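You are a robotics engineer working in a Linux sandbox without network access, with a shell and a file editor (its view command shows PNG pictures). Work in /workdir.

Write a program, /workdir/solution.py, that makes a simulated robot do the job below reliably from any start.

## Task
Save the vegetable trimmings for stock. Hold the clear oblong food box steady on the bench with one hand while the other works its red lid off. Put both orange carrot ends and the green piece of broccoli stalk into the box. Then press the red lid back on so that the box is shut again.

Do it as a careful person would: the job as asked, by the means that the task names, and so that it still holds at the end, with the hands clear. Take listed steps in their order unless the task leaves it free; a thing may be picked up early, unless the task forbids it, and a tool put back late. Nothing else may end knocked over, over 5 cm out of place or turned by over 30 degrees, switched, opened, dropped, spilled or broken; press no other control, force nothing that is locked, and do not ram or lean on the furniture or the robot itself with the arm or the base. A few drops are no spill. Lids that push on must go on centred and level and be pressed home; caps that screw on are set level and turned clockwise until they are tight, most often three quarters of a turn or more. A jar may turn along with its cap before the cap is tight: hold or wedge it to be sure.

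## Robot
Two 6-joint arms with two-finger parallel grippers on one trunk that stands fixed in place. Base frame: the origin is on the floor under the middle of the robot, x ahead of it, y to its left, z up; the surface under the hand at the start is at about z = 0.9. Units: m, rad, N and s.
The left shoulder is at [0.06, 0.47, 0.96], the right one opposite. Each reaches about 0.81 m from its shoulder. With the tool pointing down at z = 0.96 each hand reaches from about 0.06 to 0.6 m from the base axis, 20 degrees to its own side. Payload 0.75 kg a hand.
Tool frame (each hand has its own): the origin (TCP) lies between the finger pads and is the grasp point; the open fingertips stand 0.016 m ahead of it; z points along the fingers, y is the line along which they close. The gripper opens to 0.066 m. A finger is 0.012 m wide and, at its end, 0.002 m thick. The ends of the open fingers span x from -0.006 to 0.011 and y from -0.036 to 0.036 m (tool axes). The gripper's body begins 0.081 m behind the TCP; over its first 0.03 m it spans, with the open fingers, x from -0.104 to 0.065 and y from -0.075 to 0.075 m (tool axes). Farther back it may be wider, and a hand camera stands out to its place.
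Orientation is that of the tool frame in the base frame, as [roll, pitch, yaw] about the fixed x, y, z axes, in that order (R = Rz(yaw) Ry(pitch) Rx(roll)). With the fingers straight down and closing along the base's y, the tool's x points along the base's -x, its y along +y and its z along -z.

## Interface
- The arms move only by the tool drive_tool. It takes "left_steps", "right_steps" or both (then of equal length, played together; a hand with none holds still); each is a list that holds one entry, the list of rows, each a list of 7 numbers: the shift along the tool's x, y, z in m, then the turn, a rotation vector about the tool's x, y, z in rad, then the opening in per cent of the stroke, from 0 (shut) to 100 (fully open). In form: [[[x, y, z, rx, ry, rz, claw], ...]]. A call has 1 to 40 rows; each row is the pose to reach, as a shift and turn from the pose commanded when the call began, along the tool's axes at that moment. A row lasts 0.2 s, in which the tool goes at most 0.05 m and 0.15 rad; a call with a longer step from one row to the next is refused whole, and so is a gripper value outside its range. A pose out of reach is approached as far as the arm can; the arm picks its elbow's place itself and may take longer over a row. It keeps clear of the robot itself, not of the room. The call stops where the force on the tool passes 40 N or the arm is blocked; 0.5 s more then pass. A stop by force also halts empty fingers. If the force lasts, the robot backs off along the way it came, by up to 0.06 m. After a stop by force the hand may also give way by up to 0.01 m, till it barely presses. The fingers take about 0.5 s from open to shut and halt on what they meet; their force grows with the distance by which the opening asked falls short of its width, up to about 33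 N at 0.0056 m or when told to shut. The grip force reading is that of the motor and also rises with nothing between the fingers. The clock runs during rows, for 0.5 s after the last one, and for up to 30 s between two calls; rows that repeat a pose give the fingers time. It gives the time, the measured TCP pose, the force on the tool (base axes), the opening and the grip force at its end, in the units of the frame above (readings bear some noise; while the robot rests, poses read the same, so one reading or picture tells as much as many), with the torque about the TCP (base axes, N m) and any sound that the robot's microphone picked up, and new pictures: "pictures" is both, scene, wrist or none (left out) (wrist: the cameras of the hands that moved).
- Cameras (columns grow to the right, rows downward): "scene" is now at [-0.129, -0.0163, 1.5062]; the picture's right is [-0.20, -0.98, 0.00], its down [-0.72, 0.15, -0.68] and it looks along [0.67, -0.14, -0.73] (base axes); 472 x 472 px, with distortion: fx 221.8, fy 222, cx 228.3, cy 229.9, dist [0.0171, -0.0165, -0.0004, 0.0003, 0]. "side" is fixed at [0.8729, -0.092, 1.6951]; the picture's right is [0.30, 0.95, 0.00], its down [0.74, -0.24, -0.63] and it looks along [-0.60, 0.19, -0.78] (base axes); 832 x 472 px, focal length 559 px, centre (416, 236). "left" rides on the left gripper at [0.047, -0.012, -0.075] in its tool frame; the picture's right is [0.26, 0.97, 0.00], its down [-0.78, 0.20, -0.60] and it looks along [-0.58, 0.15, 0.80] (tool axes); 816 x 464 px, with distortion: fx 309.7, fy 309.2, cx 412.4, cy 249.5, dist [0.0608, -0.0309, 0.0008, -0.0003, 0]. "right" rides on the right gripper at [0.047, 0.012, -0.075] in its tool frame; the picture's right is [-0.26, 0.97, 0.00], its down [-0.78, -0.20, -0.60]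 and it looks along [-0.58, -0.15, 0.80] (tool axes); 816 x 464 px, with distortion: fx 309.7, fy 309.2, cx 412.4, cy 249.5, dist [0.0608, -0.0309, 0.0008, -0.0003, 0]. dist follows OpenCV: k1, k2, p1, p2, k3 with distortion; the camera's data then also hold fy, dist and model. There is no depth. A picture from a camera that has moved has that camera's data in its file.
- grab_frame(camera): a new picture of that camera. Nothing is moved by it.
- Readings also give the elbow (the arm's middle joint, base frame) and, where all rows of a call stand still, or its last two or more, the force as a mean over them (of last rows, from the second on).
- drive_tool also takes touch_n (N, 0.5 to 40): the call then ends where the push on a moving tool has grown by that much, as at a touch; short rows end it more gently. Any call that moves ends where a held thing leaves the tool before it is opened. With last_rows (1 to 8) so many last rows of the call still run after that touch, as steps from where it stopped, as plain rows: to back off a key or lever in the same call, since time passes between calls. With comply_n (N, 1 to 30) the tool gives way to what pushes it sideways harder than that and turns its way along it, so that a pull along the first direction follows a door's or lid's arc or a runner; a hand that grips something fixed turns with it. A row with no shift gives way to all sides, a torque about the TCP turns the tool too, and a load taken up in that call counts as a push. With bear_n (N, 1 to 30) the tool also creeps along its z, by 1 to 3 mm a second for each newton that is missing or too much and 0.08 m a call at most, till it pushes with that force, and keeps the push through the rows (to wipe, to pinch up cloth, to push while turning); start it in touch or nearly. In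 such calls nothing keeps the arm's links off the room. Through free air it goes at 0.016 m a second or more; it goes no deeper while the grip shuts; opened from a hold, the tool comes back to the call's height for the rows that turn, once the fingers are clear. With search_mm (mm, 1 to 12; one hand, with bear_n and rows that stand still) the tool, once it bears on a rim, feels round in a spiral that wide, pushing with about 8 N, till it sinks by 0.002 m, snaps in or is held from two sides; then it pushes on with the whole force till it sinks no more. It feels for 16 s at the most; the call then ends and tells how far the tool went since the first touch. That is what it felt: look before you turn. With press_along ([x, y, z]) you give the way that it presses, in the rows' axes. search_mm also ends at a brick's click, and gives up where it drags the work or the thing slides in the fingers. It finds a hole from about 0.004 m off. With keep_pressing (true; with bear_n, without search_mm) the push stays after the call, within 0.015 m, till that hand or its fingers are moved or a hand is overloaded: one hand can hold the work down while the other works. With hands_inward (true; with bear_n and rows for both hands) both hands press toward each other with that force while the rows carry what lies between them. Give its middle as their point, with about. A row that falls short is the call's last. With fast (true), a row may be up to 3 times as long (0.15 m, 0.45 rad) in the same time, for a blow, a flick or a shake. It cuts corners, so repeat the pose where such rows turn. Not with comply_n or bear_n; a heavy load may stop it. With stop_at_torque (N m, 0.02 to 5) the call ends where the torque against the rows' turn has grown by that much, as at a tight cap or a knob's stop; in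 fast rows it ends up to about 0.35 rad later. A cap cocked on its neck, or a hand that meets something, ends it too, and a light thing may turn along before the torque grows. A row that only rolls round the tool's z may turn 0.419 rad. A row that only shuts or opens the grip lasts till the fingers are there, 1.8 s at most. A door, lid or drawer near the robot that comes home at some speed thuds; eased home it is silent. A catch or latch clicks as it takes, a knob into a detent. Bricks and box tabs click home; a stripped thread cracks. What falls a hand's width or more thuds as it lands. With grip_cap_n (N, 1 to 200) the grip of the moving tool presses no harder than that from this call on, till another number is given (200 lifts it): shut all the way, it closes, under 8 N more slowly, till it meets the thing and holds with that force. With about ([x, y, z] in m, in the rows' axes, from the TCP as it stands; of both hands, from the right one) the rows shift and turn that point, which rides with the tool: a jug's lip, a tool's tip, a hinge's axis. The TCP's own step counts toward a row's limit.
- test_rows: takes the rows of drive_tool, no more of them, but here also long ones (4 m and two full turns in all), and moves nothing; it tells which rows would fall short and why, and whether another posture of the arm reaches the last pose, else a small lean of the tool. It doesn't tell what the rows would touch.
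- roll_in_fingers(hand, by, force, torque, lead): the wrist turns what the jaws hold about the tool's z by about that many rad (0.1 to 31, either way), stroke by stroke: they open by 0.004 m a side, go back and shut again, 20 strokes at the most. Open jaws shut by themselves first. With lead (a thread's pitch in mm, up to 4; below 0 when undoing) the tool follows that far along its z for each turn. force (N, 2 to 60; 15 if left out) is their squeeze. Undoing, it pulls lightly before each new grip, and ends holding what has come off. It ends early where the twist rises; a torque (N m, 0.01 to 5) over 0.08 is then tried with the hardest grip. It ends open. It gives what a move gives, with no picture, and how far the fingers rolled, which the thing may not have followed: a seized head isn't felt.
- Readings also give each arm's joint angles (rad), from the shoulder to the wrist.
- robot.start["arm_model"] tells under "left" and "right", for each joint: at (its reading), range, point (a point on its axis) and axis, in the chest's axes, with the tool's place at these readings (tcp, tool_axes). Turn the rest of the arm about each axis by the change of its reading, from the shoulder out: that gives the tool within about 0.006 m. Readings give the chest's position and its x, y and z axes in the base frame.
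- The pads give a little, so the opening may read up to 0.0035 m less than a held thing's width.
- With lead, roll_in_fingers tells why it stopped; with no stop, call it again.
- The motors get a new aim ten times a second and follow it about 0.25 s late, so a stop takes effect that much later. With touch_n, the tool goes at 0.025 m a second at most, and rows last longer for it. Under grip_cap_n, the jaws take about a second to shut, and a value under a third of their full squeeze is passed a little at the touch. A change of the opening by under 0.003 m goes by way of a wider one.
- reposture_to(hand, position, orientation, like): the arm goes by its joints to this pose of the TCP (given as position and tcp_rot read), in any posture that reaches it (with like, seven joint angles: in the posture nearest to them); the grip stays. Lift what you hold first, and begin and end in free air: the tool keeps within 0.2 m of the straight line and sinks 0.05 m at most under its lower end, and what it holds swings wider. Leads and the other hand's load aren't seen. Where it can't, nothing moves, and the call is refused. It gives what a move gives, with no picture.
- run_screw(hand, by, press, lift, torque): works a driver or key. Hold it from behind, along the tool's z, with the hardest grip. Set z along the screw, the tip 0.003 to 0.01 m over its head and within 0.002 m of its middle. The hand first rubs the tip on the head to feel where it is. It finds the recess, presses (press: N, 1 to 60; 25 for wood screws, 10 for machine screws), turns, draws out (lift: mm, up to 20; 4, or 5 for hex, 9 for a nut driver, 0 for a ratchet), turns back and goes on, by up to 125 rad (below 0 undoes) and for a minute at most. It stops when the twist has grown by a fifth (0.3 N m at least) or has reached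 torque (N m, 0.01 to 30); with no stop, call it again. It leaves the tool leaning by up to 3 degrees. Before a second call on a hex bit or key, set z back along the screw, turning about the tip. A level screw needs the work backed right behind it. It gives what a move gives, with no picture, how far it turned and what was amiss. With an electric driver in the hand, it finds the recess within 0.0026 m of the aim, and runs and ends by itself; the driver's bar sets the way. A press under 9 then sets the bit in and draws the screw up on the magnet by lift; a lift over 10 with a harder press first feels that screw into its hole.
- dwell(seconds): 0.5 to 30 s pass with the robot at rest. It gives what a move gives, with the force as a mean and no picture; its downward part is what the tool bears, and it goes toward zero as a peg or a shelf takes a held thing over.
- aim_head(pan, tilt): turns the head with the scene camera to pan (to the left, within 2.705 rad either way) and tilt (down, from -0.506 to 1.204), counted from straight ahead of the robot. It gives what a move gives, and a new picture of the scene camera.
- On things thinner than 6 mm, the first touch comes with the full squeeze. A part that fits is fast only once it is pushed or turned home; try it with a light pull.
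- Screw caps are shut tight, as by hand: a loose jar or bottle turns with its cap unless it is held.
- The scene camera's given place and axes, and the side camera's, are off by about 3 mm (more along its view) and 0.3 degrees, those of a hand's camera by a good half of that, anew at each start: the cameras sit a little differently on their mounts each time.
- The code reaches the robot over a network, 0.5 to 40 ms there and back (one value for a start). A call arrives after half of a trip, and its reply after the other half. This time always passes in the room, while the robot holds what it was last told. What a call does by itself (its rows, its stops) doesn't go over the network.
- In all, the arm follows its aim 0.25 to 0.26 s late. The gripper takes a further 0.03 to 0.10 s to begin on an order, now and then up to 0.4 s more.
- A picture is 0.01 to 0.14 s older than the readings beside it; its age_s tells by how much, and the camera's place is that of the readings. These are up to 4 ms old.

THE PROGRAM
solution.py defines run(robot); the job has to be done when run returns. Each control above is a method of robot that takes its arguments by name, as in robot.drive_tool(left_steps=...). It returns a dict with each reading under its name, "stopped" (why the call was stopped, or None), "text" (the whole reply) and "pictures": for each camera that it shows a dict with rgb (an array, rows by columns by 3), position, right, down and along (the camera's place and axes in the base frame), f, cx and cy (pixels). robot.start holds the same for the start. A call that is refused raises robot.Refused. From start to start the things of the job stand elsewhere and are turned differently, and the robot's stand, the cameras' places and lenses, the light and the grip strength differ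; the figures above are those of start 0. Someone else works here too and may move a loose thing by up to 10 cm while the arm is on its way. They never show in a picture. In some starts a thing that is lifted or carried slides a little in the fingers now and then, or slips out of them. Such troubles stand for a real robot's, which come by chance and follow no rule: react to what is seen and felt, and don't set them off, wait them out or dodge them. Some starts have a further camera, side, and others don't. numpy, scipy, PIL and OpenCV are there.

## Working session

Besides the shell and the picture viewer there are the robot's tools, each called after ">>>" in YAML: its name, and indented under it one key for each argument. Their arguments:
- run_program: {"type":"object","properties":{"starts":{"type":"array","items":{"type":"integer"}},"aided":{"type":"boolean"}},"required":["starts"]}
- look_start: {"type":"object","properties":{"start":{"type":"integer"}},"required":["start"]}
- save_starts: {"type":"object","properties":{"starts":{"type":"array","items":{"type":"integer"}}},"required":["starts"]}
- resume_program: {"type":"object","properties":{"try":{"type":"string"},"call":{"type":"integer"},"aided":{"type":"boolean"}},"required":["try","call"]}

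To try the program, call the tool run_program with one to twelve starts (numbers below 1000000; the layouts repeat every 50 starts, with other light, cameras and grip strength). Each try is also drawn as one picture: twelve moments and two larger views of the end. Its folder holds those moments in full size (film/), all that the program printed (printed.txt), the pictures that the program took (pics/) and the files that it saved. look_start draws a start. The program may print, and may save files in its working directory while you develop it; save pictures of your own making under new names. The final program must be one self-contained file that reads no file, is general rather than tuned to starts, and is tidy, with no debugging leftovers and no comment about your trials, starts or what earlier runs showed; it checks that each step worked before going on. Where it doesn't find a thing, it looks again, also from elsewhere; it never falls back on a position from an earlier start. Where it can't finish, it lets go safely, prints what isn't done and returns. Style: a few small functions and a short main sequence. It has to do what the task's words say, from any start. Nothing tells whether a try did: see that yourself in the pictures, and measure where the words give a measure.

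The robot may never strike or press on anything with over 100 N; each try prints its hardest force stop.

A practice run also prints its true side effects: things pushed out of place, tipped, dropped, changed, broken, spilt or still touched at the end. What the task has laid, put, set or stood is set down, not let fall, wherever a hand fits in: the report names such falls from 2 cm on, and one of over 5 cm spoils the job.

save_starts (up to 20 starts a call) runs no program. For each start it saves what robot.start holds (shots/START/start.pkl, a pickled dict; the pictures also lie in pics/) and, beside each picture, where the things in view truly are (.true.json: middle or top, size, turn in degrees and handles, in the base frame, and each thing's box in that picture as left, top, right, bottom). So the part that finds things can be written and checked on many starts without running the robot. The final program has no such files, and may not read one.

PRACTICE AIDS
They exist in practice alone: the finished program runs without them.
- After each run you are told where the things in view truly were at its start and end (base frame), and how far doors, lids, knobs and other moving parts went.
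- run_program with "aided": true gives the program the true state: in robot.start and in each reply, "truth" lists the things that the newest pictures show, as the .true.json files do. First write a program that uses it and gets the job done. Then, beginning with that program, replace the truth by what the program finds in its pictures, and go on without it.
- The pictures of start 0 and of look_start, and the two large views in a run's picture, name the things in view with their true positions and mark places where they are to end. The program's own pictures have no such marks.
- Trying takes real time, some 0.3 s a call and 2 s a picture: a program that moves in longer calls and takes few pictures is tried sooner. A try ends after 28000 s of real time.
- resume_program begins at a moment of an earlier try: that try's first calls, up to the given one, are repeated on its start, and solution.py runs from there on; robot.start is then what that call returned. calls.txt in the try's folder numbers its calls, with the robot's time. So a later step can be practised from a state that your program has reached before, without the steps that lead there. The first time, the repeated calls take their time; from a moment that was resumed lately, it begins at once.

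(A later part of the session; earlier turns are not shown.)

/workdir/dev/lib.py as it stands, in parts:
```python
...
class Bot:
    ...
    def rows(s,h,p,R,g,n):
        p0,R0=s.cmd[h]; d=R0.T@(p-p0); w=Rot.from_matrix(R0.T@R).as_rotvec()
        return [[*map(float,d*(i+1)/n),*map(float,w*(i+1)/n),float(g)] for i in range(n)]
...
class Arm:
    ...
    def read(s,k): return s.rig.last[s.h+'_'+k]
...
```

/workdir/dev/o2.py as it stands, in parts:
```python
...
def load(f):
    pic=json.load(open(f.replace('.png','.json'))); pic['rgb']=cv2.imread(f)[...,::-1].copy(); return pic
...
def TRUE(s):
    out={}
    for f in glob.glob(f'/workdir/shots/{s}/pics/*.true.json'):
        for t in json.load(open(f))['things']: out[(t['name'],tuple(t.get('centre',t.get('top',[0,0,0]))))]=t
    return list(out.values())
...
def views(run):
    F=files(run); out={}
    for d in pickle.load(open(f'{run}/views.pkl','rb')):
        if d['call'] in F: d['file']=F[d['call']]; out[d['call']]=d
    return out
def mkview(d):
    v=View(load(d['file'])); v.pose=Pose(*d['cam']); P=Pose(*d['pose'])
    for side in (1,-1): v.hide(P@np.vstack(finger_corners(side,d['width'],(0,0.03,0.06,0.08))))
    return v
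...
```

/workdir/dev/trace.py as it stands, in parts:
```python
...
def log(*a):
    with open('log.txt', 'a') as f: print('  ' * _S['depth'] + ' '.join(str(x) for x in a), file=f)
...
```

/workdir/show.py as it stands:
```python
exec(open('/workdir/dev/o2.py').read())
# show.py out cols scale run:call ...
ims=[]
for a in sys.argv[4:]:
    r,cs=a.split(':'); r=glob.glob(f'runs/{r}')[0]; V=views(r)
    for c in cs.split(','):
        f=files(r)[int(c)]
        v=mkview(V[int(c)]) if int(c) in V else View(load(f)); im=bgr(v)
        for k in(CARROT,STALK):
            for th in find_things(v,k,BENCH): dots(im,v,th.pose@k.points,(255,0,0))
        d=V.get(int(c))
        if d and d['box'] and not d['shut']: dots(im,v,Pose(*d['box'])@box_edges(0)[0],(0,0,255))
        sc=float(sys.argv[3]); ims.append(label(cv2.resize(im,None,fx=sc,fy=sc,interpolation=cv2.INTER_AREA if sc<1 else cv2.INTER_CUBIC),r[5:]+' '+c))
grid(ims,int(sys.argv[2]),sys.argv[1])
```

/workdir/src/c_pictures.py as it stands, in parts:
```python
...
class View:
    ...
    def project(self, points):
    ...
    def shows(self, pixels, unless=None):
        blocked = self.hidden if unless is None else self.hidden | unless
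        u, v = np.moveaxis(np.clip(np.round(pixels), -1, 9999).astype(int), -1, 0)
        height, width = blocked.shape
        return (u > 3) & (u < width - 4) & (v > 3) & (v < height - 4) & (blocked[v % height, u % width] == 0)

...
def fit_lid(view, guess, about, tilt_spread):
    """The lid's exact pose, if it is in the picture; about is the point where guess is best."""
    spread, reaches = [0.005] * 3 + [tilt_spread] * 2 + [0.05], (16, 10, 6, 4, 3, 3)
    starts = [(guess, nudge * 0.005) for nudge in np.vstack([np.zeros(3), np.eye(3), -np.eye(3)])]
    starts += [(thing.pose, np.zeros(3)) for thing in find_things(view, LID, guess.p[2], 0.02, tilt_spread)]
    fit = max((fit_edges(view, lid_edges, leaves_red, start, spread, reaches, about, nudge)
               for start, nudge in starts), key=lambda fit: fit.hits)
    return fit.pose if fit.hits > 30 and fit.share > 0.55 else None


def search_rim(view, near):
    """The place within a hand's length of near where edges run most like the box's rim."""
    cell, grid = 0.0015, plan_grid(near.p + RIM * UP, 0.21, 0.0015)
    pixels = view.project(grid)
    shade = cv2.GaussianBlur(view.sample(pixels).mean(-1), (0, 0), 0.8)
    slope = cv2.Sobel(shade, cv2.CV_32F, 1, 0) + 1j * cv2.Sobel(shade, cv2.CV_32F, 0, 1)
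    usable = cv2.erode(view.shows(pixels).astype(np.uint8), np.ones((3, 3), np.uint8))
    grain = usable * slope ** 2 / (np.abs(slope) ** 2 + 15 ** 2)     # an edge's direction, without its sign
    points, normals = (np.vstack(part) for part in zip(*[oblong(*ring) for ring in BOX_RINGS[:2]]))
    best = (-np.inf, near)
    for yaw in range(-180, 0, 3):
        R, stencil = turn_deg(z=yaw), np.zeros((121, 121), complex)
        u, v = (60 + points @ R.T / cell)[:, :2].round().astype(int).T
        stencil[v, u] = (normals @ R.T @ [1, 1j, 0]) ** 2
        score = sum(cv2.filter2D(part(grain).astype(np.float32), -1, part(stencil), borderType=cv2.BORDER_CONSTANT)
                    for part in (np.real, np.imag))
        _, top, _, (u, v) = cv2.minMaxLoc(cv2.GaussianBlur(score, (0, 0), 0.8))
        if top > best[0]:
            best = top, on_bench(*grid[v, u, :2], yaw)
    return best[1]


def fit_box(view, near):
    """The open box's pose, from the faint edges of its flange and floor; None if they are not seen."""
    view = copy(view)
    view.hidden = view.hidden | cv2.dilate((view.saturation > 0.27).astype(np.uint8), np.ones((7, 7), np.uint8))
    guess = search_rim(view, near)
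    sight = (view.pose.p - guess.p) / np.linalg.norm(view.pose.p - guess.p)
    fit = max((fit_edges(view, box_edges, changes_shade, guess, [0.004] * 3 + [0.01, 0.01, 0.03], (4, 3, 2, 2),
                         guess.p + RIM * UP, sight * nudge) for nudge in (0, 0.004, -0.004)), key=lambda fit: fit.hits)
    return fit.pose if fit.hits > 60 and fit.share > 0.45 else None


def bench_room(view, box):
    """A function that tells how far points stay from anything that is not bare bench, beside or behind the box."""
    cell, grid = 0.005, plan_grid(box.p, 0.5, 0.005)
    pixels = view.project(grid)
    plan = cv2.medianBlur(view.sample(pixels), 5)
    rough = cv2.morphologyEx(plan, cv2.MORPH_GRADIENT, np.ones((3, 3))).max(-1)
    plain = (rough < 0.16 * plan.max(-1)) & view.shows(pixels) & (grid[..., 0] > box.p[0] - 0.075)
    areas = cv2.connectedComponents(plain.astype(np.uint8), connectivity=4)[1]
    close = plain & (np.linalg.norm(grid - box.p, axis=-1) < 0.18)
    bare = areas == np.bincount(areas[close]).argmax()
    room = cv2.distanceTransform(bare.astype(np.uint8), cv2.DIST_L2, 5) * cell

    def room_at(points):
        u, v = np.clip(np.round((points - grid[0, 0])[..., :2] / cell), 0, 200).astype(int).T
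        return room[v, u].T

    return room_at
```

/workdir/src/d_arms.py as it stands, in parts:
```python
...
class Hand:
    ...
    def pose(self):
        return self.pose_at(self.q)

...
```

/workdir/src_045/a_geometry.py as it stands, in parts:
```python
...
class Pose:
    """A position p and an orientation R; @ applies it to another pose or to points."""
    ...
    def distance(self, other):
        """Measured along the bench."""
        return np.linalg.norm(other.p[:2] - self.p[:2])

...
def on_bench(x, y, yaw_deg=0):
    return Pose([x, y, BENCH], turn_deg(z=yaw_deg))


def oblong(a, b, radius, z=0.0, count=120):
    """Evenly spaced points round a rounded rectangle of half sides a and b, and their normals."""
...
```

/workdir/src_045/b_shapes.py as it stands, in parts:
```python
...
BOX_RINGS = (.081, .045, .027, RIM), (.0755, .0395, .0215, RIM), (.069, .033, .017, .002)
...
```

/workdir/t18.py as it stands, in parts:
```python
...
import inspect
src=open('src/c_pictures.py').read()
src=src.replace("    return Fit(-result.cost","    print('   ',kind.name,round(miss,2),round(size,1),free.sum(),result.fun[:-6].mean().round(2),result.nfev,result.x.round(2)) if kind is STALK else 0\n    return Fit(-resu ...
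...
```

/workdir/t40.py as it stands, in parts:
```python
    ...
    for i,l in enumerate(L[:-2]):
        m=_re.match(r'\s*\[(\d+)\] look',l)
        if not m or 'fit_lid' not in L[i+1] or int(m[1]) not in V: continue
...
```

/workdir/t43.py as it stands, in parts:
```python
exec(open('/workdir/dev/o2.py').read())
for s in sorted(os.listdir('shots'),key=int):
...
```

```bash
cd /workdir; awk '/^> fill_box/{f=1} f' runs/050_start215/log.txt | head -60 | cut -c1-220
```

```text
> fill_box 
  > take_stock 
       [77] TRUE foo [ 390 -205  930] y-86 t0 | car [ 499 -104  908] y-153 t0 | bro [419 110 909] y136 t0 | car [497  66 908] y-43 t0 | lid [ 433 -438  918] y-85 t0
    [77] look right
    = fit_box [ 382.9 -204.3  899. ] y-85.3 t0.4 
    > slide_box , [ 405.3 -175.5  900. ] y-90.2 t0.0
      [80] go right [ 343. -238.  952.] off [ 0.6  0.7 -1.3] [0.1 0.1 0.4] q [2.01 0.49 1.04 1.71] w 0.03
      [81] jaws right 0 {'force': 10, 'rows': 7} -> 0.0076 16.0
      [82] go right [ 362. -204.  949.] off [0.5 1.3 0.2] [ 0.1 -0.   0.3] q [1.91 0.47 1.   1.86] w 0.0073
      [83] jaws right 0.0163 {} -> 0.0164 0.0
      [84] go right [ 363. -223.  993.] off [ 1.4  0.1 -2.7] [0.  0.2 0.1] q [1.84 0.45 1.14 1.87] w 0.0164
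         [87] TRUE foo [ 409 -174  930] y-90 t0 | car [ 499 -104  908] y-153 t0 | bro [419 110 909] y136 t0 | car [497  66 908] y-43 t0 | lid [ 433 -438  918] y-85 t0
      [87] look right
      = fit_box [ 403.4 -173.7  898.2] y-90.5 t0.3 
    = slide_box  
    = trimmings_in  
    = trimmings_in car [ 498.5 -102.1  900. ] y-0.0 t0.0, car [494.1  66.4 900. ] y-0.0 t0.0, bro [415.9 110.3 899.9] y-40.7 t0.0 
  = take_stock in[] out[car [ 498.5 -102.1  900. ] y-0.0 t0.0, car [494.1  66.4 900. ] y-0.0 t0.0, bro [415.9 110.3 899.9] y-40.7 t0.0] 
  > put_in_box , in[] out[car [ 498.5 -102.1  900. ] y-0.0 t0.0, car [494.1  66.4 900. ] y-0.0 t0.0, bro [415.9 110.3 899.9] y-40.7 t0.0], car [ 498.5 -102.1  900. ] y-0.0 t0.0, [1.1 0.3 4.1] y-165.0 t12.0
    > pick right, car [ 498.5 -102.1  900. ] y-0.0 t0.0, [1.1 0.3 4.1] y-165.0 t12.0
         [92] TRUE foo [ 476 -200  930] y-90 t0 | car [ 499 -104  908] y-153 t0 | bro [419 110 909] y136 t0 | car [497  66 908] y-43 t0 | lid [ 433 -438  918] y-85 t0
      [92] look right
      = see_trimming car [ 495.6 -104.   901.3] y-0.0 t0.0 
      [93] go right [ 491. -105.  935.] off [ 2.8  5.4 26.5] [ 1.9 -3.   0.8] q [ 0.97 -0.09  1.3   0.48] w 0.0485
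         [94] TRUE foo [ 480 -197  939] y-90 t9 | car [ 499 -104  908] y-153 t0 | bro [419 110 909] y136 t0 | car [497  66 908] y-43 t0 | lid [ 433 -438  918] y-85 t0
      [94] look right
      = see_trimming car [ 496.  -103.8  901.2] y-0.0 t0.0 
         [95] ** stopped in row 8 (right hand): the force on the tool passed its limit at 40 N (the readings are from after the stop); the commanded pose is now the measured one []
      !! TROUBLE a move was stopped in row 8 (right hand): the force on the tool passed its limit at 40 N (the readings are from after the stop); the commanded pose is now the measured one
> let_go 
  [97] jaws right 0.0588 {} -> 0.0588 0.0
  [98] go right [ 486. -108.  972.] off [ -3.8  -2.5 -19.7] [-1.4  1.9 -0.2] q [ 0.96 -0.08  1.38  0.46] w 0.0588
  [99] go right [ 482. -110. 1005.] off [ -2.5  -1.5 -19.9] [-1.3  1.7 -0.4] q [ 0.99 -0.09  1.36  0.48] w 0.0588
  [102] jaws left 0.0749 {} -> 0.0659 0.0
> fill_box 
  > take_stock 
    [103] go right [ 385. -174. 1015.] off [-5.3 11.3 -5.1] [-0.8 -0.5  0.5] q [ 1.3  -0.02  1.51  0.78] w 0.0657
       [104] TRUE foo [ 480 -227  941] y-54 t81 | car [ 499 -104  908] y-153 t0 | bro [419 110 909] y136 t0 | car [497  66 908] y-43 t0 | lid [ 433 -438  918] y-85 t0
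    [104] look right
    = fit_box [ 480.7 -234.7  899. ] y-53.6 t0.2 
    [106] look right
    = fit_box  
    [108] look right
    = fit_box [ 469.7 -222.4  899.8] y-53.7 t0.1 
    [110] look right
    = fit_box  
    [112] look right
    = fit_box [637.1 -58.2 900.1] y-39.3 t0.1 
    [114] look right
    = fit_box [674.  -24.7 897.3] y-96.1 t0.2 
    !! TROUBLE the right hand cannot reach its place
> let_go 
  [116] jaws right 0.0747 {} -> 0.0657 0.0
  [119] jaws left 0.0749 {} -> 0.0659 0.2
> fill_box 
  > take_stock 
    !! TROUBLE the right hand cannot reach its place
> let_go 
  [121] jaws right 0.0747 {} -> 0.0657 0.1
  [123] jaws left 0.0749 {} -> 0.0659 0.1
```

View /workdir/runs/050_start215/film.png

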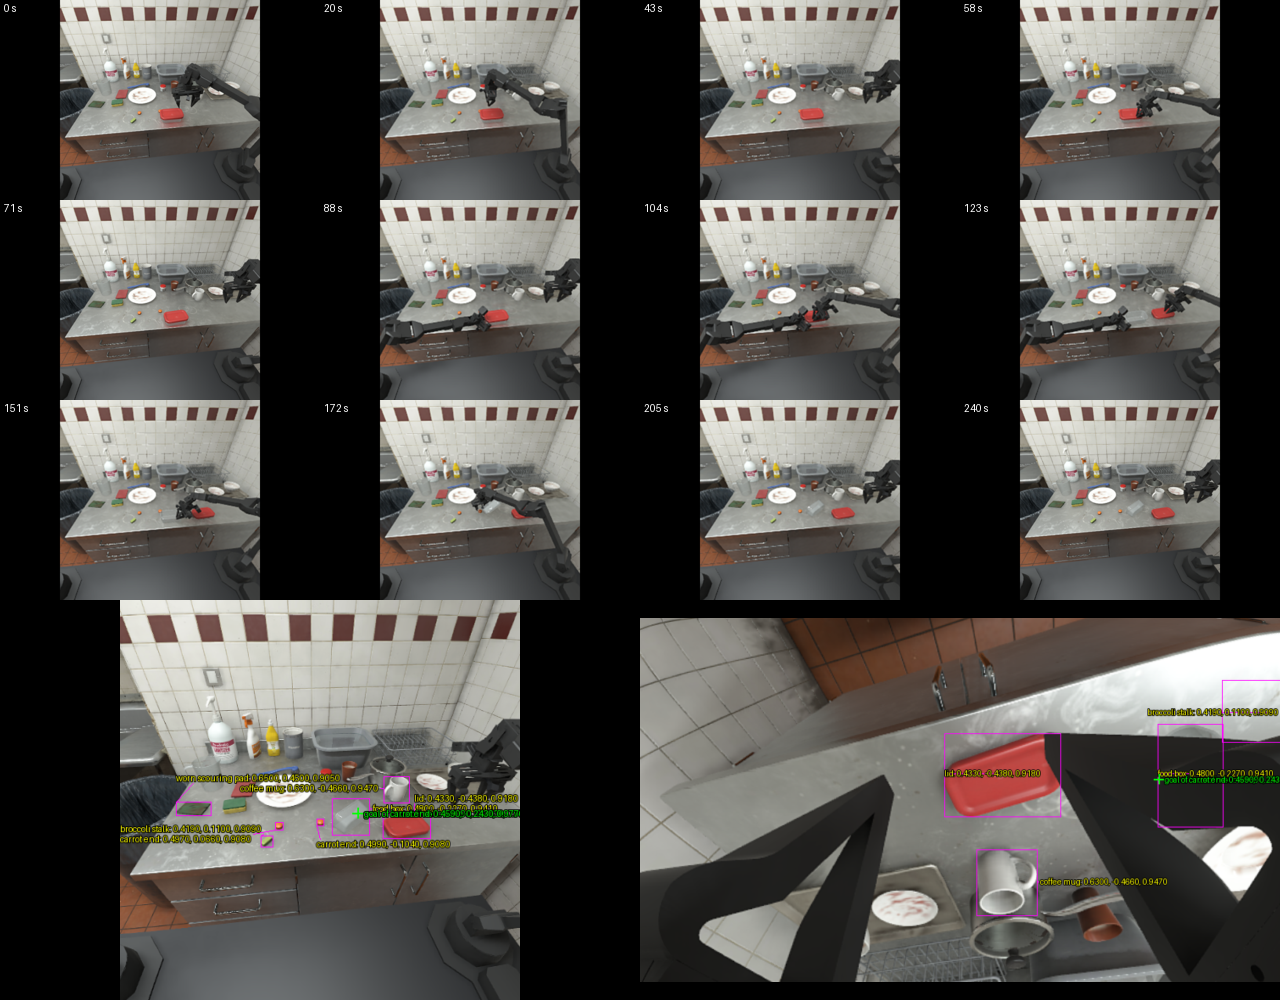

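```bash
cd /workdir; cat > t44.py <<'E'
import re,glob,numpy as np
for run in sorted(glob.glob('runs/0[2345]*')):
    try: L=open(run+'/log.txt').read().split('\n')
    except: continue
    last=None; ctx=[]
    for i,l in enumerate(L):
        if '> ' in l: ctx.append(l.strip().split()[1])
        m=re.search(r'\[(\d+)\] TRUE.*foo \[([^]]*)\] y(-?\d+) t(\d+)',l)
        if m:
            p=np.array(m[2].split(),float)
            if last is not None and np.linalg.norm(p-last[0])>42 and 'slide_box' not in ctx[-2:]: print(run[5:],last[1],'->',m[1],(p-last[0]),'yaw',last[2],m[3],'t',m[4],ctx[-4:])
            last=(p,m[1],m[3])
E
python3 t44.py; python3 show.py v/a.png 2 1 050_start215:92,94,104,112
```

```text
035_start25 88 -> 93 [  6. 100.   0.] yaw -89 -89 t 0 ['fill_box', 'take_stock', 'put_in_box', 'pick']
041_start69 68 -> 73 [ 29. -68.   0.] yaw -91 -91 t 0 ['fill_box', 'take_stock', 'put_in_box', 'pick']
041_start72 89 -> 92 [47. 41.  0.] yaw -89 -89 t 0 ['fill_box', 'take_stock', 'put_in_box', 'pick']
045_start230 69 -> 74 [45. 61.  0.] yaw -89 -89 t 0 ['fill_box', 'take_stock', 'put_in_box', 'pick']
046_start69 68 -> 73 [-31. -50.   0.] yaw -91 -90 t 0 ['open_box', 'take_loose_lid_off', 'fill_box', 'take_stock']
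047_start69 2 -> 17 [ 37. -47.   0.] yaw -91 -110 t 0 ['slide_box', 'jaws', 'jaws', 'take_stock']
049_start204 3 -> 33 [-47. -16.   0.] yaw -90 -84 t 0 ['take_stock', 'slide_box', 'jaws', 'jaws']
049_start204 79 -> 89 [46. 22.  0.] yaw -83 -90 t 0 ['take_stock', 'slide_box', 'jaws', 'jaws']
049_start212 2 -> 32 [-43. -15.   0.] yaw -90 -84 t 0 ['take_stock', 'slide_box', 'jaws', 'jaws']
049_start214 3 -> 33 [ 39. -22.   0.] yaw -90 -84 t 0 ['take_stock', 'slide_box', 'jaws', 'jaws']
049_start214 79 -> 89 [-45.  29.   0.] yaw -83 -91 t 0 ['take_stock', 'slide_box', 'jaws', 'jaws']
049_start215 2 -> 32 [-41. -16.   0.] yaw -90 -85 t 0 ['take_stock', 'slide_box', 'jaws', 'jaws']
049_start222 2 -> 32 [ 36. -22.   0.] yaw -90 -84 t 0 ['take_stock', 'slide_box', 'jaws', 'jaws']
049_start222 77 -> 87 [-42.  27.   0.] yaw -85 -91 t 0 ['take_stock', 'slide_box', 'jaws', 'jaws']
049_start226 2 -> 32 [ 39. -23.   0.] yaw -90 -83 t 0 ['take_stock', 'slide_box', 'jaws', 'jaws']
049_start226 79 -> 89 [-39.  29.   0.] yaw -81 -90 t 0 ['take_stock', 'slide_box', 'jaws', 'jaws']
050_start204 79 -> 89 [27. 35.  0.] yaw -84 -91 t 0 ['take_stock', 'slide_box', 'jaws', 'jaws']
050_start214 3 -> 33 [ 39. -22.   0.] yaw -90 -83 t 0 ['take_stock', 'slide_box', 'jaws', 'jaws']
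050_start214 79 -> 89 [-42.  28.   0.] yaw -82 -91 t 0 ['take_stock', 'slide_box', 'jaws', 'jaws']
050_start215 87 -> 92 [ 67. -26.   0.] yaw -90 -90 t 0 ['jaws', 'jaws', 'put_in_box', 'pick']
```

View /workdir/v/a.png

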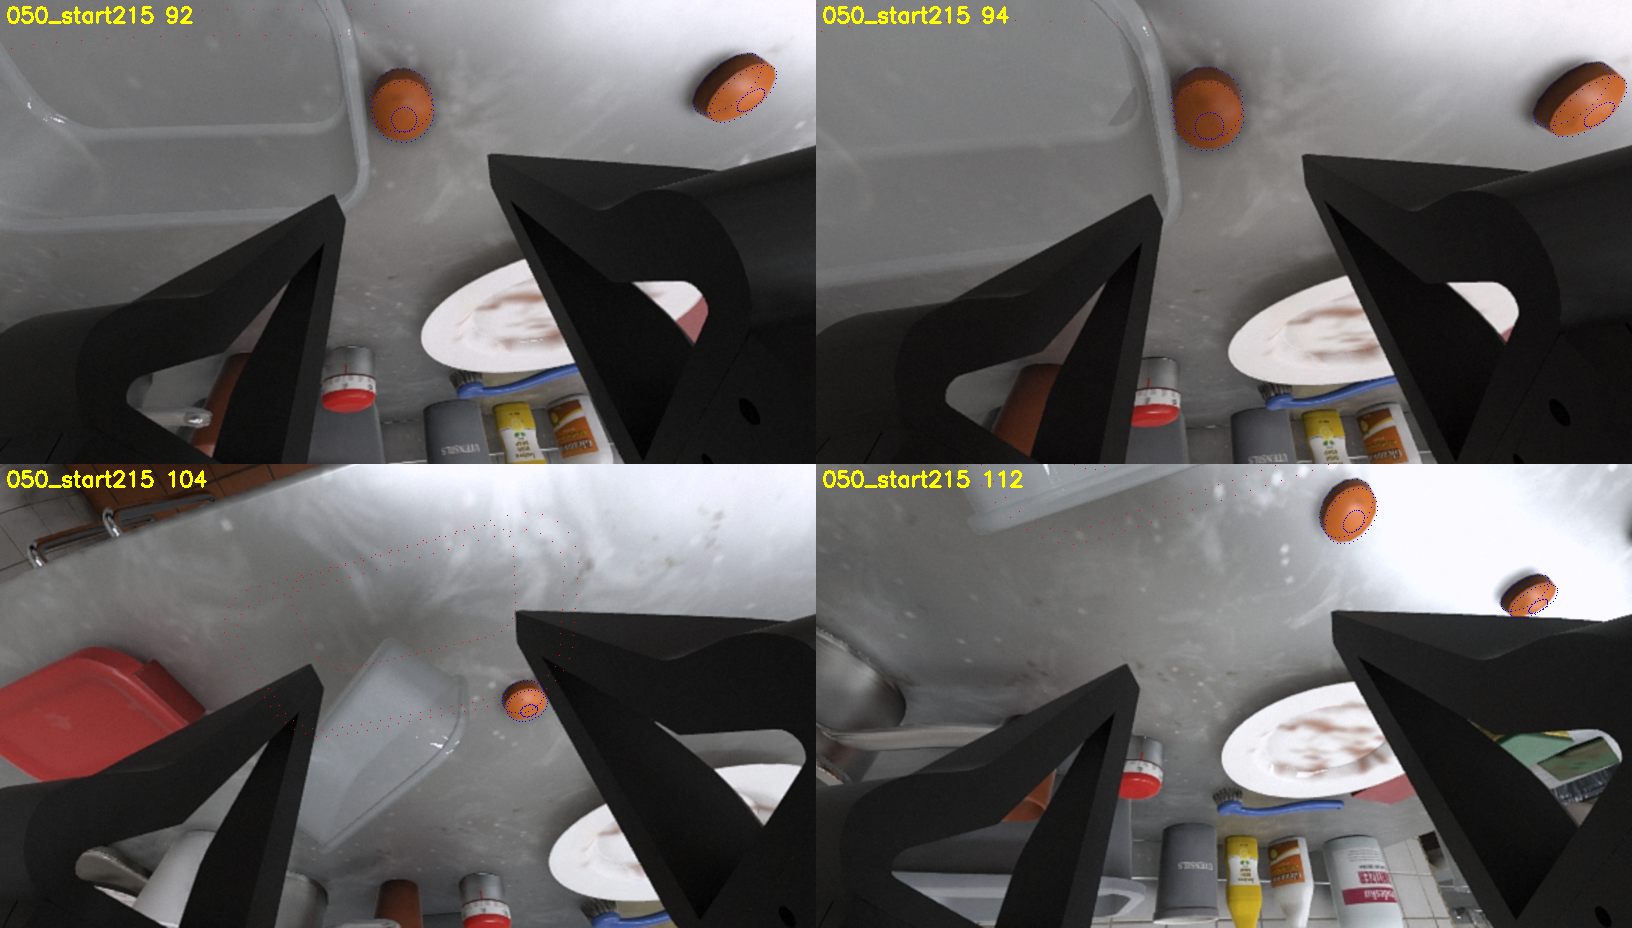

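```bash
cd /workdir; cat > t45.py <<'E'
exec(open('/workdir/dev/o2.py').read())
import re as _re, inspect
src=open('src/c_pictures.py').read()
a=src.index('def search_rim'); b=src.index('def bench_room')
code=src[a:b].replace('return best[1]','TOP[0]=best[0]; return best[1]').replace("return fit.pose if fit.hits > 60 and fit.share > 0.45 else None","return fit")
TOP=[0]; exec(code); rows=[]
for r in sum([sorted(glob.glob(p)) for p in sys.argv[2:]],[]):
    try: V=views(r); L=open(r+'/log.txt').read().split('\n')
    except Exception as e: continue
    tb=None; ctx=''; seen=0
    for i,l in enumerate(L[:-2]):
        m=_re.search(r'TRUE.*foo \[([^]]*)\] y(-?\d+) t(\d+)',l)
        if m: tb=(np.array(m[1].split(),float)/1000,int(m[3]))
        if '> ' in l: ctx=l.split()[1]; seen=0
        m=_re.match(r'\s*\[(\d+)\] look',l)
        if not m or int(m[1]) not in V: continue
        d=V[int(m[1])]; seen+=1
        kind='box' if 'fit_box' in L[i+1] else 'pick' if ctx=='pick' and seen==1 and not d['shut'] else None
        if not kind: continue
        v=mkview(d); B=Pose(*d['box']); f=fit_box(v,B)
        vis=v.shows(v.project(on_bench(*tb[0][:2],B.yaw_deg)@oblong(*BOX_RINGS[0])[0])).mean()
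        rows.append((r[5:],int(m[1]),kind,TOP[0],f.hits,f.share,np.linalg.norm(f.pose.p[:2]-tb[0][:2]),f.pose.distance(B),f.pose.yaw_deg-B.yaw_deg,vis,tb[1],f.pose.distance(Pose(*d['pose']))))
pickle.dump(rows,open(sys.argv[1],'wb'))
E
export OMP_NUM_THREADS=1; (timeout 570 python3 t45.py /tmp/r1.pkl 'runs/050*' 'runs/041*' runs/035_start25 &  timeout 570 python3 t45.py /tmp/r2.pkl 'runs/045*' 'runs/049*'; wait); python3 - <<'E'
import pickle,numpy as np
R=pickle.load(open('/tmp/r1.pkl','rb'))+pickle.load(open('/tmp/r2.pkl','rb'))
for kind in('box','pick'):
  for ok in (True,False):
    S=[r for r in R if r[2]==kind and (r[6]<0.015 and r[10]<5)==ok]
    if S: print(kind,ok,len(S),'top',np.percentile([r[3] for r in S],[0,5,50,95,100]).round(1),'hits',np.percentile([r[4] for r in S],[0,5,50,95,100]),'share',np.percentile([r[5] for r in S],[0,5,50,95,100]).round(2),'vis',np.percentile([r[9] for r in S],[0,5,50,95,100]).round(2))
for r in R:
    if r[7]>0.015 and (r[2]=='box' or r[6]<0.015 or r[3]>25): print(r[:3],np.round(r[3:],3))
E
```

```text
box True 308 top [ 43.3  80.1 106.9 119.5 125.1] hits [ 60.    85.35 123.   139.   145.  ] share [0.52 0.61 0.7  0.78 0.82] vis [0.52 0.68 0.78 0.81 0.82]
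box False 9 top [46.6 47.5 61.1 80.7 81.4] hits [33.  34.6 75.  90.2 93. ] share [0.39 0.4  0.49 0.61 0.64] vis [0.   0.16 0.51 0.81 0.82]
pick True 3 top [41.3 41.5 43.5 47.8 48.2] hits [49.  49.8 57.  58.8 59. ] share [0.69 0.7  0.76 0.82 0.83] vis [0.37 0.37 0.42 0.42 0.42]
pick False 119 top [ 0.  20.3 45.  68.2 83.7] hits [  0.   24.8  53.   90.6 124. ] share [0.   0.3  0.46 0.61 0.71] vis [0.   0.   0.   0.28 0.61]
('050_start204', 94, 'pick') [ 6.6998e+01  6.9000e+01  3.9900e-01  1.5400e-01  1.5800e-01 -9.7830e+00
  0.0000e+00  0.0000e+00  6.6000e-02]
('050_start204', 114, 'pick') [49.646 60.     0.408  0.215  0.218 71.159  0.     0.     0.126]
('050_start204', 134, 'pick') [55.986 75.     0.424  0.181  0.182 -6.877  0.608  0.     0.368]
('050_start204', 154, 'pick') [5.5055e+01 7.3000e+01 4.9700e-01 1.7900e-01 1.8300e-01 2.4050e+00
 1.3300e-01 0.0000e+00 2.7000e-02]
('050_start212', 113, 'pick') [ 43.438  32.      0.627   0.069   0.074 -19.818   0.      0.      0.121]
('050_start212', 133, 'pick') [ 4.9403e+01  7.7000e+01  5.3800e-01  1.5400e-01  1.5000e-01 -4.6824e+01
  8.3000e-02  0.0000e+00  5.6000e-02]
('050_start212', 153, 'pick') [3.8708e+01 6.0000e+01 3.2800e-01 1.9100e-01 1.9500e-01 4.9830e+01
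 1.7000e-02 0.0000e+00 1.5300e-01]
('050_start212', 172, 'pick') [60.869 72.     0.424  0.19   0.194 73.02   0.275  0.     0.106]
('050_start212', 188, 'pick') [39.745 61.     0.427  0.269  0.272 58.275  0.158  0.     0.125]
('050_start214', 94, 'pick') [ 3.7744e+01  5.3000e+01  4.2100e-01  1.5100e-01  1.5700e-01 -2.9283e+01
  0.0000e+00  0.0000e+00  2.0000e-02]
('050_start214', 111, 'pick') [ 4.0968e+01  5.5000e+01  5.0900e-01  1.5100e-01  1.5800e-01 -3.2872e+01
  0.0000e+00  0.0000e+00  2.6000e-02]
('050_start214', 150, 'pick') [ 5.7764e+01  7.4000e+01  4.1600e-01  1.7500e-01  1.7800e-01 -1.2099e+01
  1.7500e-01  0.0000e+00  6.3000e-02]
('050_start214', 189, 'pick') [ 6.8986e+01  4.2000e+01  2.5900e-01  1.6900e-01  1.6700e-01 -1.7207e+01
  1.1700e-01  0.0000e+00  3.3000e-02]
('050_start215', 92, 'pick') [ 6.1581e+01  7.7000e+01  5.0000e-01  1.5300e-01  1.5600e-01 -2.6510e+00
  3.8300e-01  0.0000e+00  5.8000e-02]
('050_start215', 104, 'box') [7.5281e+01 7.6000e+01 5.3900e-01 8.0000e-03 9.8000e-02 3.6955e+01
 6.5000e-01 8.1000e+01 1.2400e-01]
('050_start215', 108, 'box') [ 8.1411e+01  8.6000e+01  4.8900e-01  1.1000e-02  1.7000e-02 -1.9500e-01
  8.2500e-01  8.1000e+01  7.7000e-02]
('050_start215', 112, 'box') [48.871 75.     0.475  0.231  0.235 14.458  0.4   81.     0.174]
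('050_start215', 114, 'box') [ 7.9686e+01  9.3000e+01  5.6400e-01  2.8000e-01  5.0000e-02 -5.6786e+01
  0.0000e+00  8.1000e+01  6.6000e-02]
('041_start50', 77, 'pick') [ 57.087  34.      0.479   0.104   0.105 -18.648   0.225   0.      0.092]
('041_start50', 97, 'pick') [47.116 29.     0.537  0.125  0.125 -3.777  0.     0.     0.138]
('041_start50', 117, 'pick') [34.04  41.     0.423  0.236  0.238 76.111  0.     0.     0.219]
('041_start52', 91, 'pick') [40.569 38.     0.559  0.064  0.066  8.166  0.     0.     0.107]
('041_start52', 111, 'pick') [40.201 32.     0.381  0.186  0.189 11.491  0.     0.     0.132]
('041_start54', 75, 'pick') [ 7.2975e+01  9.0000e+01  6.2100e-01  1.5300e-01  1.5100e-01 -6.2920e+00
  0.0000e+00  0.0000e+00  7.4000e-02]
('041_start54', 95, 'pick') [46.019 58.     0.392  0.223  0.221 68.249  0.     0.     0.124]
('041_start54', 135, 'pick') [ 30.736  62.      0.47    0.176   0.178 -69.532   0.158   0.      0.079]
('041_start54', 154, 'pick') [58.656 86.     0.637  0.225  0.222 27.118  0.233  0.     0.324]
('041_start54', 173, 'pick') [ 70.079 124.      0.59    0.245   0.241  32.197   0.45    0.      0.356]
('041_start54', 191, 'pick') [ 7.1700e+01  5.9000e+01  4.4400e-01  1.5800e-01  1.5900e-01 -1.3558e+01
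  1.1700e-01  0.0000e+00  6.1000e-02]
('041_start60', 75, 'pick') [ 6.6813e+01  6.5000e+01  5.0000e-01  1.7900e-01  1.8200e-01 -1.8970e+00
  0.0000e+00  0.0000e+00  4.0000e-02]
('041_start60', 95, 'pick') [44.995 55.     0.43   0.244  0.248 57.376  0.     0.     0.166]
('041_start60', 115, 'pick') [ 6.8074e+01  7.6000e+01  4.8700e-01  1.6400e-01  1.6400e-01 -2.0974e+01
  0.0000e+00  0.0000e+00  4.0000e-02]
('041_start67', 90, 'pick') [47.596 37.     0.521  0.053  0.053  3.742  0.     0.     0.101]
('041_start67', 110, 'pick') [35.196 58.     0.479  0.269  0.268 75.754  0.     0.     0.115]
('041_start67', 130, 'pick') [3.9947e+01 5.5000e+01 4.3000e-01 2.0200e-01 2.0200e-01 3.4020e+00
 0.0000e+00 0.0000e+00 3.6000e-02]
('041_start68', 92, 'pick') [34.983 53.     0.473  0.161  0.163  9.184  0.     0.     0.063]
('041_start68', 112, 'pick') [ 5.4402e+01  9.6000e+01  5.4900e-01  2.0900e-01  2.1000e-01 -1.4471e+01
  0.0000e+00  0.0000e+00  5.9000e-02]
('041_start69', 73, 'pick') [3.2202e+01 5.7000e+01 3.1800e-01 1.6000e-01 1.8100e-01 9.9700e+00
 0.0000e+00 0.0000e+00 3.0000e-02]
('041_start69', 80, 'box') [ 7.2712e+01  7.6000e+01  7.8400e-01  2.0000e-03  7.3000e-02 -1.5400e-01
  7.2500e-01  0.0000e+00  8.3000e-02]
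('041_start72', 92, 'pick') [51.273 42.     0.488  0.099  0.168  3.915  0.     0.     0.106]
('041_start72', 99, 'box') [ 6.3235e+01  6.0000e+01  6.2500e-01  4.0000e-03  6.8000e-02 -7.0900e-01
  6.0000e-01  0.0000e+00  8.2000e-02]
('041_start72', 101, 'box') [46.585 33.     0.559  0.183  0.129  0.481  0.408  0.     0.075]
('041_start72', 103, 'box') [ 9.7445e+01  1.1100e+02  7.7100e-01  3.0000e-03  6.9000e-02 -1.2080e+00
  7.6700e-01  0.0000e+00  1.4000e-02]
('041_start72', 118, 'pick') [51.707 35.     0.372  0.188  0.188 75.873  0.258  0.     0.266]
('041_start72', 139, 'pick') [ 63.872 109.      0.519   0.229   0.226   7.498   0.      0.      0.382]
('041_start72', 157, 'pick') [55.854 68.     0.507  0.186  0.187 58.347  0.158  0.     0.117]
('041_start73', 89, 'pick') [5.5367e+01 6.1000e+01 4.6200e-01 1.8500e-01 1.8600e-01 1.0161e+01
 0.0000e+00 0.0000e+00 5.5000e-02]
('041_start73', 109, 'pick') [33.016 43.     0.398  0.259  0.262 67.644  0.     0.     0.133]
('041_start73', 129, 'pick') [35.542 29.     0.264  0.106  0.111 38.917  0.058  0.     0.222]
('041_start74', 74, 'pick') [38.274 39.     0.542  0.112  0.116  5.2    0.     0.     0.111]
('041_start74', 94, 'pick') [ 27.593  43.      0.307   0.275   0.28  -84.365   0.      0.      0.166]
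('041_start74', 114, 'pick') [3.7455e+01 4.0000e+01 4.3500e-01 1.1900e-01 1.2400e-01 7.3980e+00
 8.0000e-03 0.0000e+00 7.2000e-02]
('041_start74', 127, 'pick') [34.563 37.     0.298  0.165  0.17  28.742  0.     0.     0.114]
('041_start76', 74, 'pick') [44.637 31.     0.608  0.178  0.176  8.174  0.     0.     0.11 ]
('041_start76', 94, 'pick') [45.129 76.     0.487  0.265  0.263 52.936  0.     0.     0.083]
('041_start76', 114, 'pick') [57.03  53.     0.381  0.2    0.198 -5.32   0.167  0.     0.084]
('041_start77', 74, 'pick') [ 4.6425e+01  7.8000e+01  5.1000e-01  1.5400e-01  1.5600e-01 -3.6471e+01
  1.1700e-01  0.0000e+00  4.8000e-02]
('041_start77', 95, 'pick') [43.166 35.     0.467  0.099  0.101  2.911  0.     0.     0.104]
('041_start77', 115, 'pick') [ 32.817  32.      0.615   0.176   0.177 -63.626   0.      0.      0.088]
('035_start25', 93, 'pick') [3.5279e+01 3.2000e+01 4.4400e-01 1.0300e-01 5.3000e-02 6.0920e+00
 1.7000e-02 0.0000e+00 1.0500e-01]
('035_start25', 101, 'box') [54.054 37.     0.638  0.109  0.098 -9.596  0.433  0.     0.084]
('035_start25', 103, 'box') [5.5265e+01 5.5000e+01 3.9000e-01 4.7000e-02 1.4300e-01 4.9800e-01
 5.0800e-01 0.0000e+00 1.8600e-01]
('035_start25', 105, 'box') [4.3343e+01 6.8000e+01 6.6000e-01 3.0000e-03 9.8000e-02 2.2800e-01
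 5.2500e-01 0.0000e+00 5.7000e-02]
('035_start25', 120, 'pick') [8.3721e+01 6.8000e+01 5.7100e-01 1.0000e-01 1.0700e-01 6.5700e-01
 1.6700e-01 0.0000e+00 6.1000e-02]
('045_start201', 73, 'pick') [ 44.409  48.      0.522   0.1     0.105 -40.236   0.058   0.      0.063]
('045_start201', 113, 'pick') [3.9337e+01 6.4000e+01 4.5100e-01 1.2800e-01 1.3000e-01 6.4756e+01
 1.8300e-01 0.0000e+00 6.1000e-02]
('045_start203', 92, 'pick') [39.083 45.     0.417  0.239  0.235 65.076  0.     0.     0.205]
('045_start203', 113, 'pick') [26.928 43.     0.467  0.177  0.172 31.53   0.     0.     0.126]
('045_start203', 131, 'pick') [ 6.1748e+01  7.9000e+01  4.4600e-01  2.5800e-01  2.5400e-01 -1.6975e+01
  0.0000e+00  0.0000e+00  7.6000e-02]
('045_start203', 152, 'pick') [35.489 53.     0.482  0.208  0.204 40.556  0.     0.     0.132]
('045_start203', 170, 'pick') [ 42.782  42.      0.408   0.108   0.102 -15.713   0.05    0.      0.098]
('045_start207', 91, 'pick') [33.941 39.     0.398  0.162  0.162 39.279  0.     0.     0.108]
('045_start207', 111, 'pick') [47.461 72.     0.447  0.232  0.234 59.748  0.     0.     0.087]
('045_start207', 132, 'pick') [ 50.51  115.      0.548   0.196   0.207   9.035   0.      0.      0.434]
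('045_start207', 150, 'pick') [3.3001e+01 6.9000e+01 4.9300e-01 2.0400e-01 1.9900e-01 7.0300e-01
 0.0000e+00 0.0000e+00 8.0000e-03]
('045_start208', 74, 'pick') [37.672 25.     0.472  0.067  0.068  4.08   0.     0.     0.109]
('045_start208', 94, 'pick') [52.909 73.     0.49   0.232  0.233 73.08   0.     0.     0.108]
('045_start208', 111, 'pick') [41.299 58.     0.417  0.241  0.241 75.485  0.     0.     0.117]
('045_start208', 131, 'pick') [7.5117e+01 1.0000e+02 5.5600e-01 2.3600e-01 2.3600e-01 1.2200e-01
 0.0000e+00 0.0000e+00 8.1000e-02]
('045_start209', 110, 'pick') [26.121 48.     0.495  0.155  0.153  0.976  0.     0.     0.09 ]
('045_start209', 130, 'pick') [ 5.5112e+01  7.1000e+01  4.0300e-01  2.6100e-01  2.6100e-01 -7.1600e+00
  0.0000e+00  0.0000e+00  6.4000e-02]
('045_start209', 150, 'pick') [ 30.616  60.      0.423   0.296   0.296 -73.881   0.      0.      0.15 ]
('045_start211', 72, 'pick') [ 47.265  44.      0.524   0.077   0.077 -16.833   0.      0.      0.1  ]
('045_start211', 112, 'pick') [ 4.7803e+01  9.9000e+01  5.2900e-01  2.0900e-01  2.1000e-01 -1.6839e+01
  0.0000e+00  0.0000e+00  4.7000e-02]
('045_start213', 85, 'pick') [ 3.3652e+01  7.0000e+01  4.7000e-01  1.3400e-01  1.3500e-01 -2.0771e+01
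  0.0000e+00  0.0000e+00  1.1000e-02]
('045_start213', 105, 'pick') [27.328 81.     0.424  0.155  0.156  0.781  0.217  0.     0.109]
('045_start221', 74, 'pick') [ 51.238  46.      0.605   0.069   0.07  -23.316   0.      0.      0.095]
('045_start221', 95, 'pick') [ 37.161  45.      0.331   0.243   0.243 -83.065   0.      0.      0.137]
('045_start221', 116, 'pick') [29.684 31.     0.352  0.288  0.288 34.756  0.     0.     0.121]
('045_start221', 134, 'pick') [39.921 37.     0.319  0.195  0.196 12.627  0.     0.     0.051]
('045_start228', 92, 'pick') [5.0731e+01 5.4000e+01 4.6600e-01 1.9400e-01 1.9200e-01 2.4420e+00
 0.0000e+00 0.0000e+00 1.8000e-02]
('045_start228', 112, 'pick') [32.939 60.     0.488  0.175  0.173 29.614  0.     0.     0.106]
('045_start228', 125, 'pick') [33.059 64.     0.413  0.167  0.166 35.755  0.     0.     0.083]
('045_start228', 145, 'pick') [45.025 28.     0.346  0.112  0.111 41.135  0.392  0.     0.227]
('045_start230', 74, 'pick') [ 4.2907e+01  6.1000e+01  5.5500e-01  1.1700e-01  1.9300e-01 -9.1527e+01
  3.1700e-01  0.0000e+00  6.3000e-02]
('045_start230', 81, 'box') [ 8.259e+01  9.100e+01  6.280e-01  5.000e-03  7.600e-02 -3.260e-01
  6.830e-01  0.000e+00  8.800e-02]
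('045_start230', 86, 'pick') [55.777 73.     0.456  0.172  0.175 52.115  0.092  0.     0.111]
('045_start230', 106, 'pick') [50.24  50.     0.435  0.166  0.169 75.8    0.     0.     0.22 ]
('045_start232', 93, 'pick') [52.542 38.     0.528  0.148  0.147  1.759  0.     0.     0.13 ]
('045_start232', 113, 'pick') [46.113 43.     0.413  0.249  0.248 59.844  0.     0.     0.168]
('045_start232', 133, 'pick') [38.05  39.     0.419  0.272  0.271 65.281  0.     0.     0.263]
('045_start234', 73, 'pick') [ 4.9502e+01  7.0000e+01  4.4300e-01  1.2500e-01  1.2800e-01 -1.4186e+01
  0.0000e+00  0.0000e+00  1.2000e-02]
('045_start234', 93, 'pick') [ 4.6297e+01  7.3000e+01  4.8300e-01  2.0600e-01  2.0900e-01 -1.2507e+01
  0.0000e+00  0.0000e+00  2.8000e-02]
('045_start234', 113, 'pick') [48.098 52.     0.385  0.246  0.25  61.202  0.     0.     0.165]
('049_start204', 94, 'pick') [49.554 77.     0.524  0.215  0.219 69.433  0.     0.     0.124]
('049_start204', 114, 'pick') [ 6.6864e+01  8.8000e+01  4.9700e-01  1.5600e-01  1.5900e-01 -1.1158e+01
  0.0000e+00  0.0000e+00  5.1000e-02]
('049_start204', 132, 'pick') [63.195 35.     0.714  0.142  0.146 -2.083  0.     0.     0.12 ]
('049_start204', 148, 'pick') [63.606 84.     0.568  0.221  0.224 -5.321  0.     0.     0.1  ]
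('049_start204', 168, 'pick') [54.68  63.     0.3    0.201  0.2    0.48   0.608  0.     0.397]
('049_start204', 188, 'pick') [5.460e+01 7.800e+01 5.310e-01 1.570e-01 1.610e-01 3.286e+00 1.330e-01
 0.000e+00 1.100e-02]
('049_start214', 94, 'pick') [ 3.7390e+01  5.5000e+01  4.4700e-01  1.5300e-01  1.5700e-01 -2.8949e+01
  0.0000e+00  0.0000e+00  1.8000e-02]
('049_start214', 133, 'pick') [57.11  50.     0.472  0.178  0.177 -6.737  0.158  0.     0.058]
('049_start214', 172, 'pick') [ 6.7843e+01  4.3000e+01  2.7200e-01  1.6600e-01  1.6400e-01 -1.7455e+01
  1.0800e-01  0.0000e+00  3.1000e-02]
('049_start214', 252, 'box') [ 9.4363e+01  9.4000e+01  6.1400e-01  6.0000e-03  3.1000e-02 -2.1500e+00
  6.9200e-01  0.0000e+00  5.0000e-02]
('049_start222', 92, 'pick') [ 4.3726e+01  6.1000e+01  4.0900e-01  1.9000e-01  1.9900e-01 -4.6570e+00
  0.0000e+00  0.0000e+00  2.7000e-02]
('049_start222', 112, 'pick') [56.228 42.     0.494  0.153  0.163  4.601  0.     0.     0.105]
('049_start222', 126, 'pick') [ 5.4361e+01  4.5000e+01  5.4900e-01  1.1400e-01  1.2100e-01 -1.2654e+01
  4.2000e-02  0.0000e+00  9.2000e-02]
('049_start222', 147, 'pick') [41.628 23.     0.258  0.235  0.246 71.411  0.     0.     0.227]
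('049_start226', 94, 'pick') [46.824 31.     0.508  0.168  0.169 15.658  0.     0.     0.104]
('049_start226', 114, 'pick') [51.889 71.     0.461  0.256  0.258 54.64   0.     0.     0.083]
('049_start226', 134, 'pick') [57.332 39.     0.298  0.176  0.176 -2.64   0.133  0.     0.071]
```

```bash
cd /workdir; cat > t46.py <<'E'
import re,glob,sys,numpy as np
from collections import defaultdict
D=defaultdict(list)
for run in sorted(sum((glob.glob(a) for a in sys.argv[1:]),[])):
    L=open(run+'/log.txt').read().split('\n'); st=[]
    for l in L:
        ind=(len(l)-len(l.lstrip()))//2
        if l.strip().startswith('> '): st=st[:ind]+[l.split()[1]]; n=0
        m=re.search(r'go (\w+) \[([^]]*)\] off \[([^]]*)\]',l)
        if m:
            c=st[ind-1]; z=float(m[2].split()[2])
            if c in('pick','put_in_box','set_down'): D[c,m[1],'>975' if z>975 else '>945' if z>945 else '>925' if z>925 else 'low'].append(float(m[3].split()[2]))
for k in sorted(D): print(k,len(D[k]),np.percentile(D[k],[0,2,25,50,75,98,100]).round(1))
E
python3 t46.py 'runs/04[159]*' 'runs/050*'
```

```text
('pick', 'left', '>925') 16 [-5.8 -5.6 -3.3 -1.6 -0.5 -0.2 -0.1]
('pick', 'left', '>975') 10 [-13.6 -13.4 -10.   -6.9  -6.1  -3.6  -3.2]
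('pick', 'left', 'low') 18 [-0.8 -0.8 -0.5  0.1  1.   9.3  9.6]
('pick', 'right', '>925') 116 [-9.5 -7.5 -3.8 -1.8 -0.2  3.5 26.5]
('pick', 'right', '>975') 39 [-12.7 -12.3 -10.6  -9.3  -8.2   0.1   8.1]
('pick', 'right', 'low') 109 [-2.2 -1.4 -0.2  0.4  1.3  3.9  6. ]
('put_in_box', 'right', '>945') 32 [-6.5 -6.5 -3.2 -1.6 -0.6  1.5  2.1]
('put_in_box', 'right', '>975') 60 [-4.  -3.3 -2.  -1.4 -0.4  0.9  1.3]
('put_in_box', 'right', 'low') 92 [-3.1 -2.1 -0.8  0.   0.9  2.5  4. ]
('set_down', 'left', '>945') 17 [-1.8 -1.7 -0.5  2.3  4.1  5.7  6.2]
('set_down', 'left', 'low') 17 [-1.7 -1.7 -1.2 -0.7 -0.2  1.   1.3]
('set_down', 'right', '>945') 13 [-3.  -2.4  1.4  3.1  4.1  5.5  5.6]
('set_down', 'right', 'low') 13 [-1.6 -1.6 -1.2  0.1  0.8  3.6  4.4]
```

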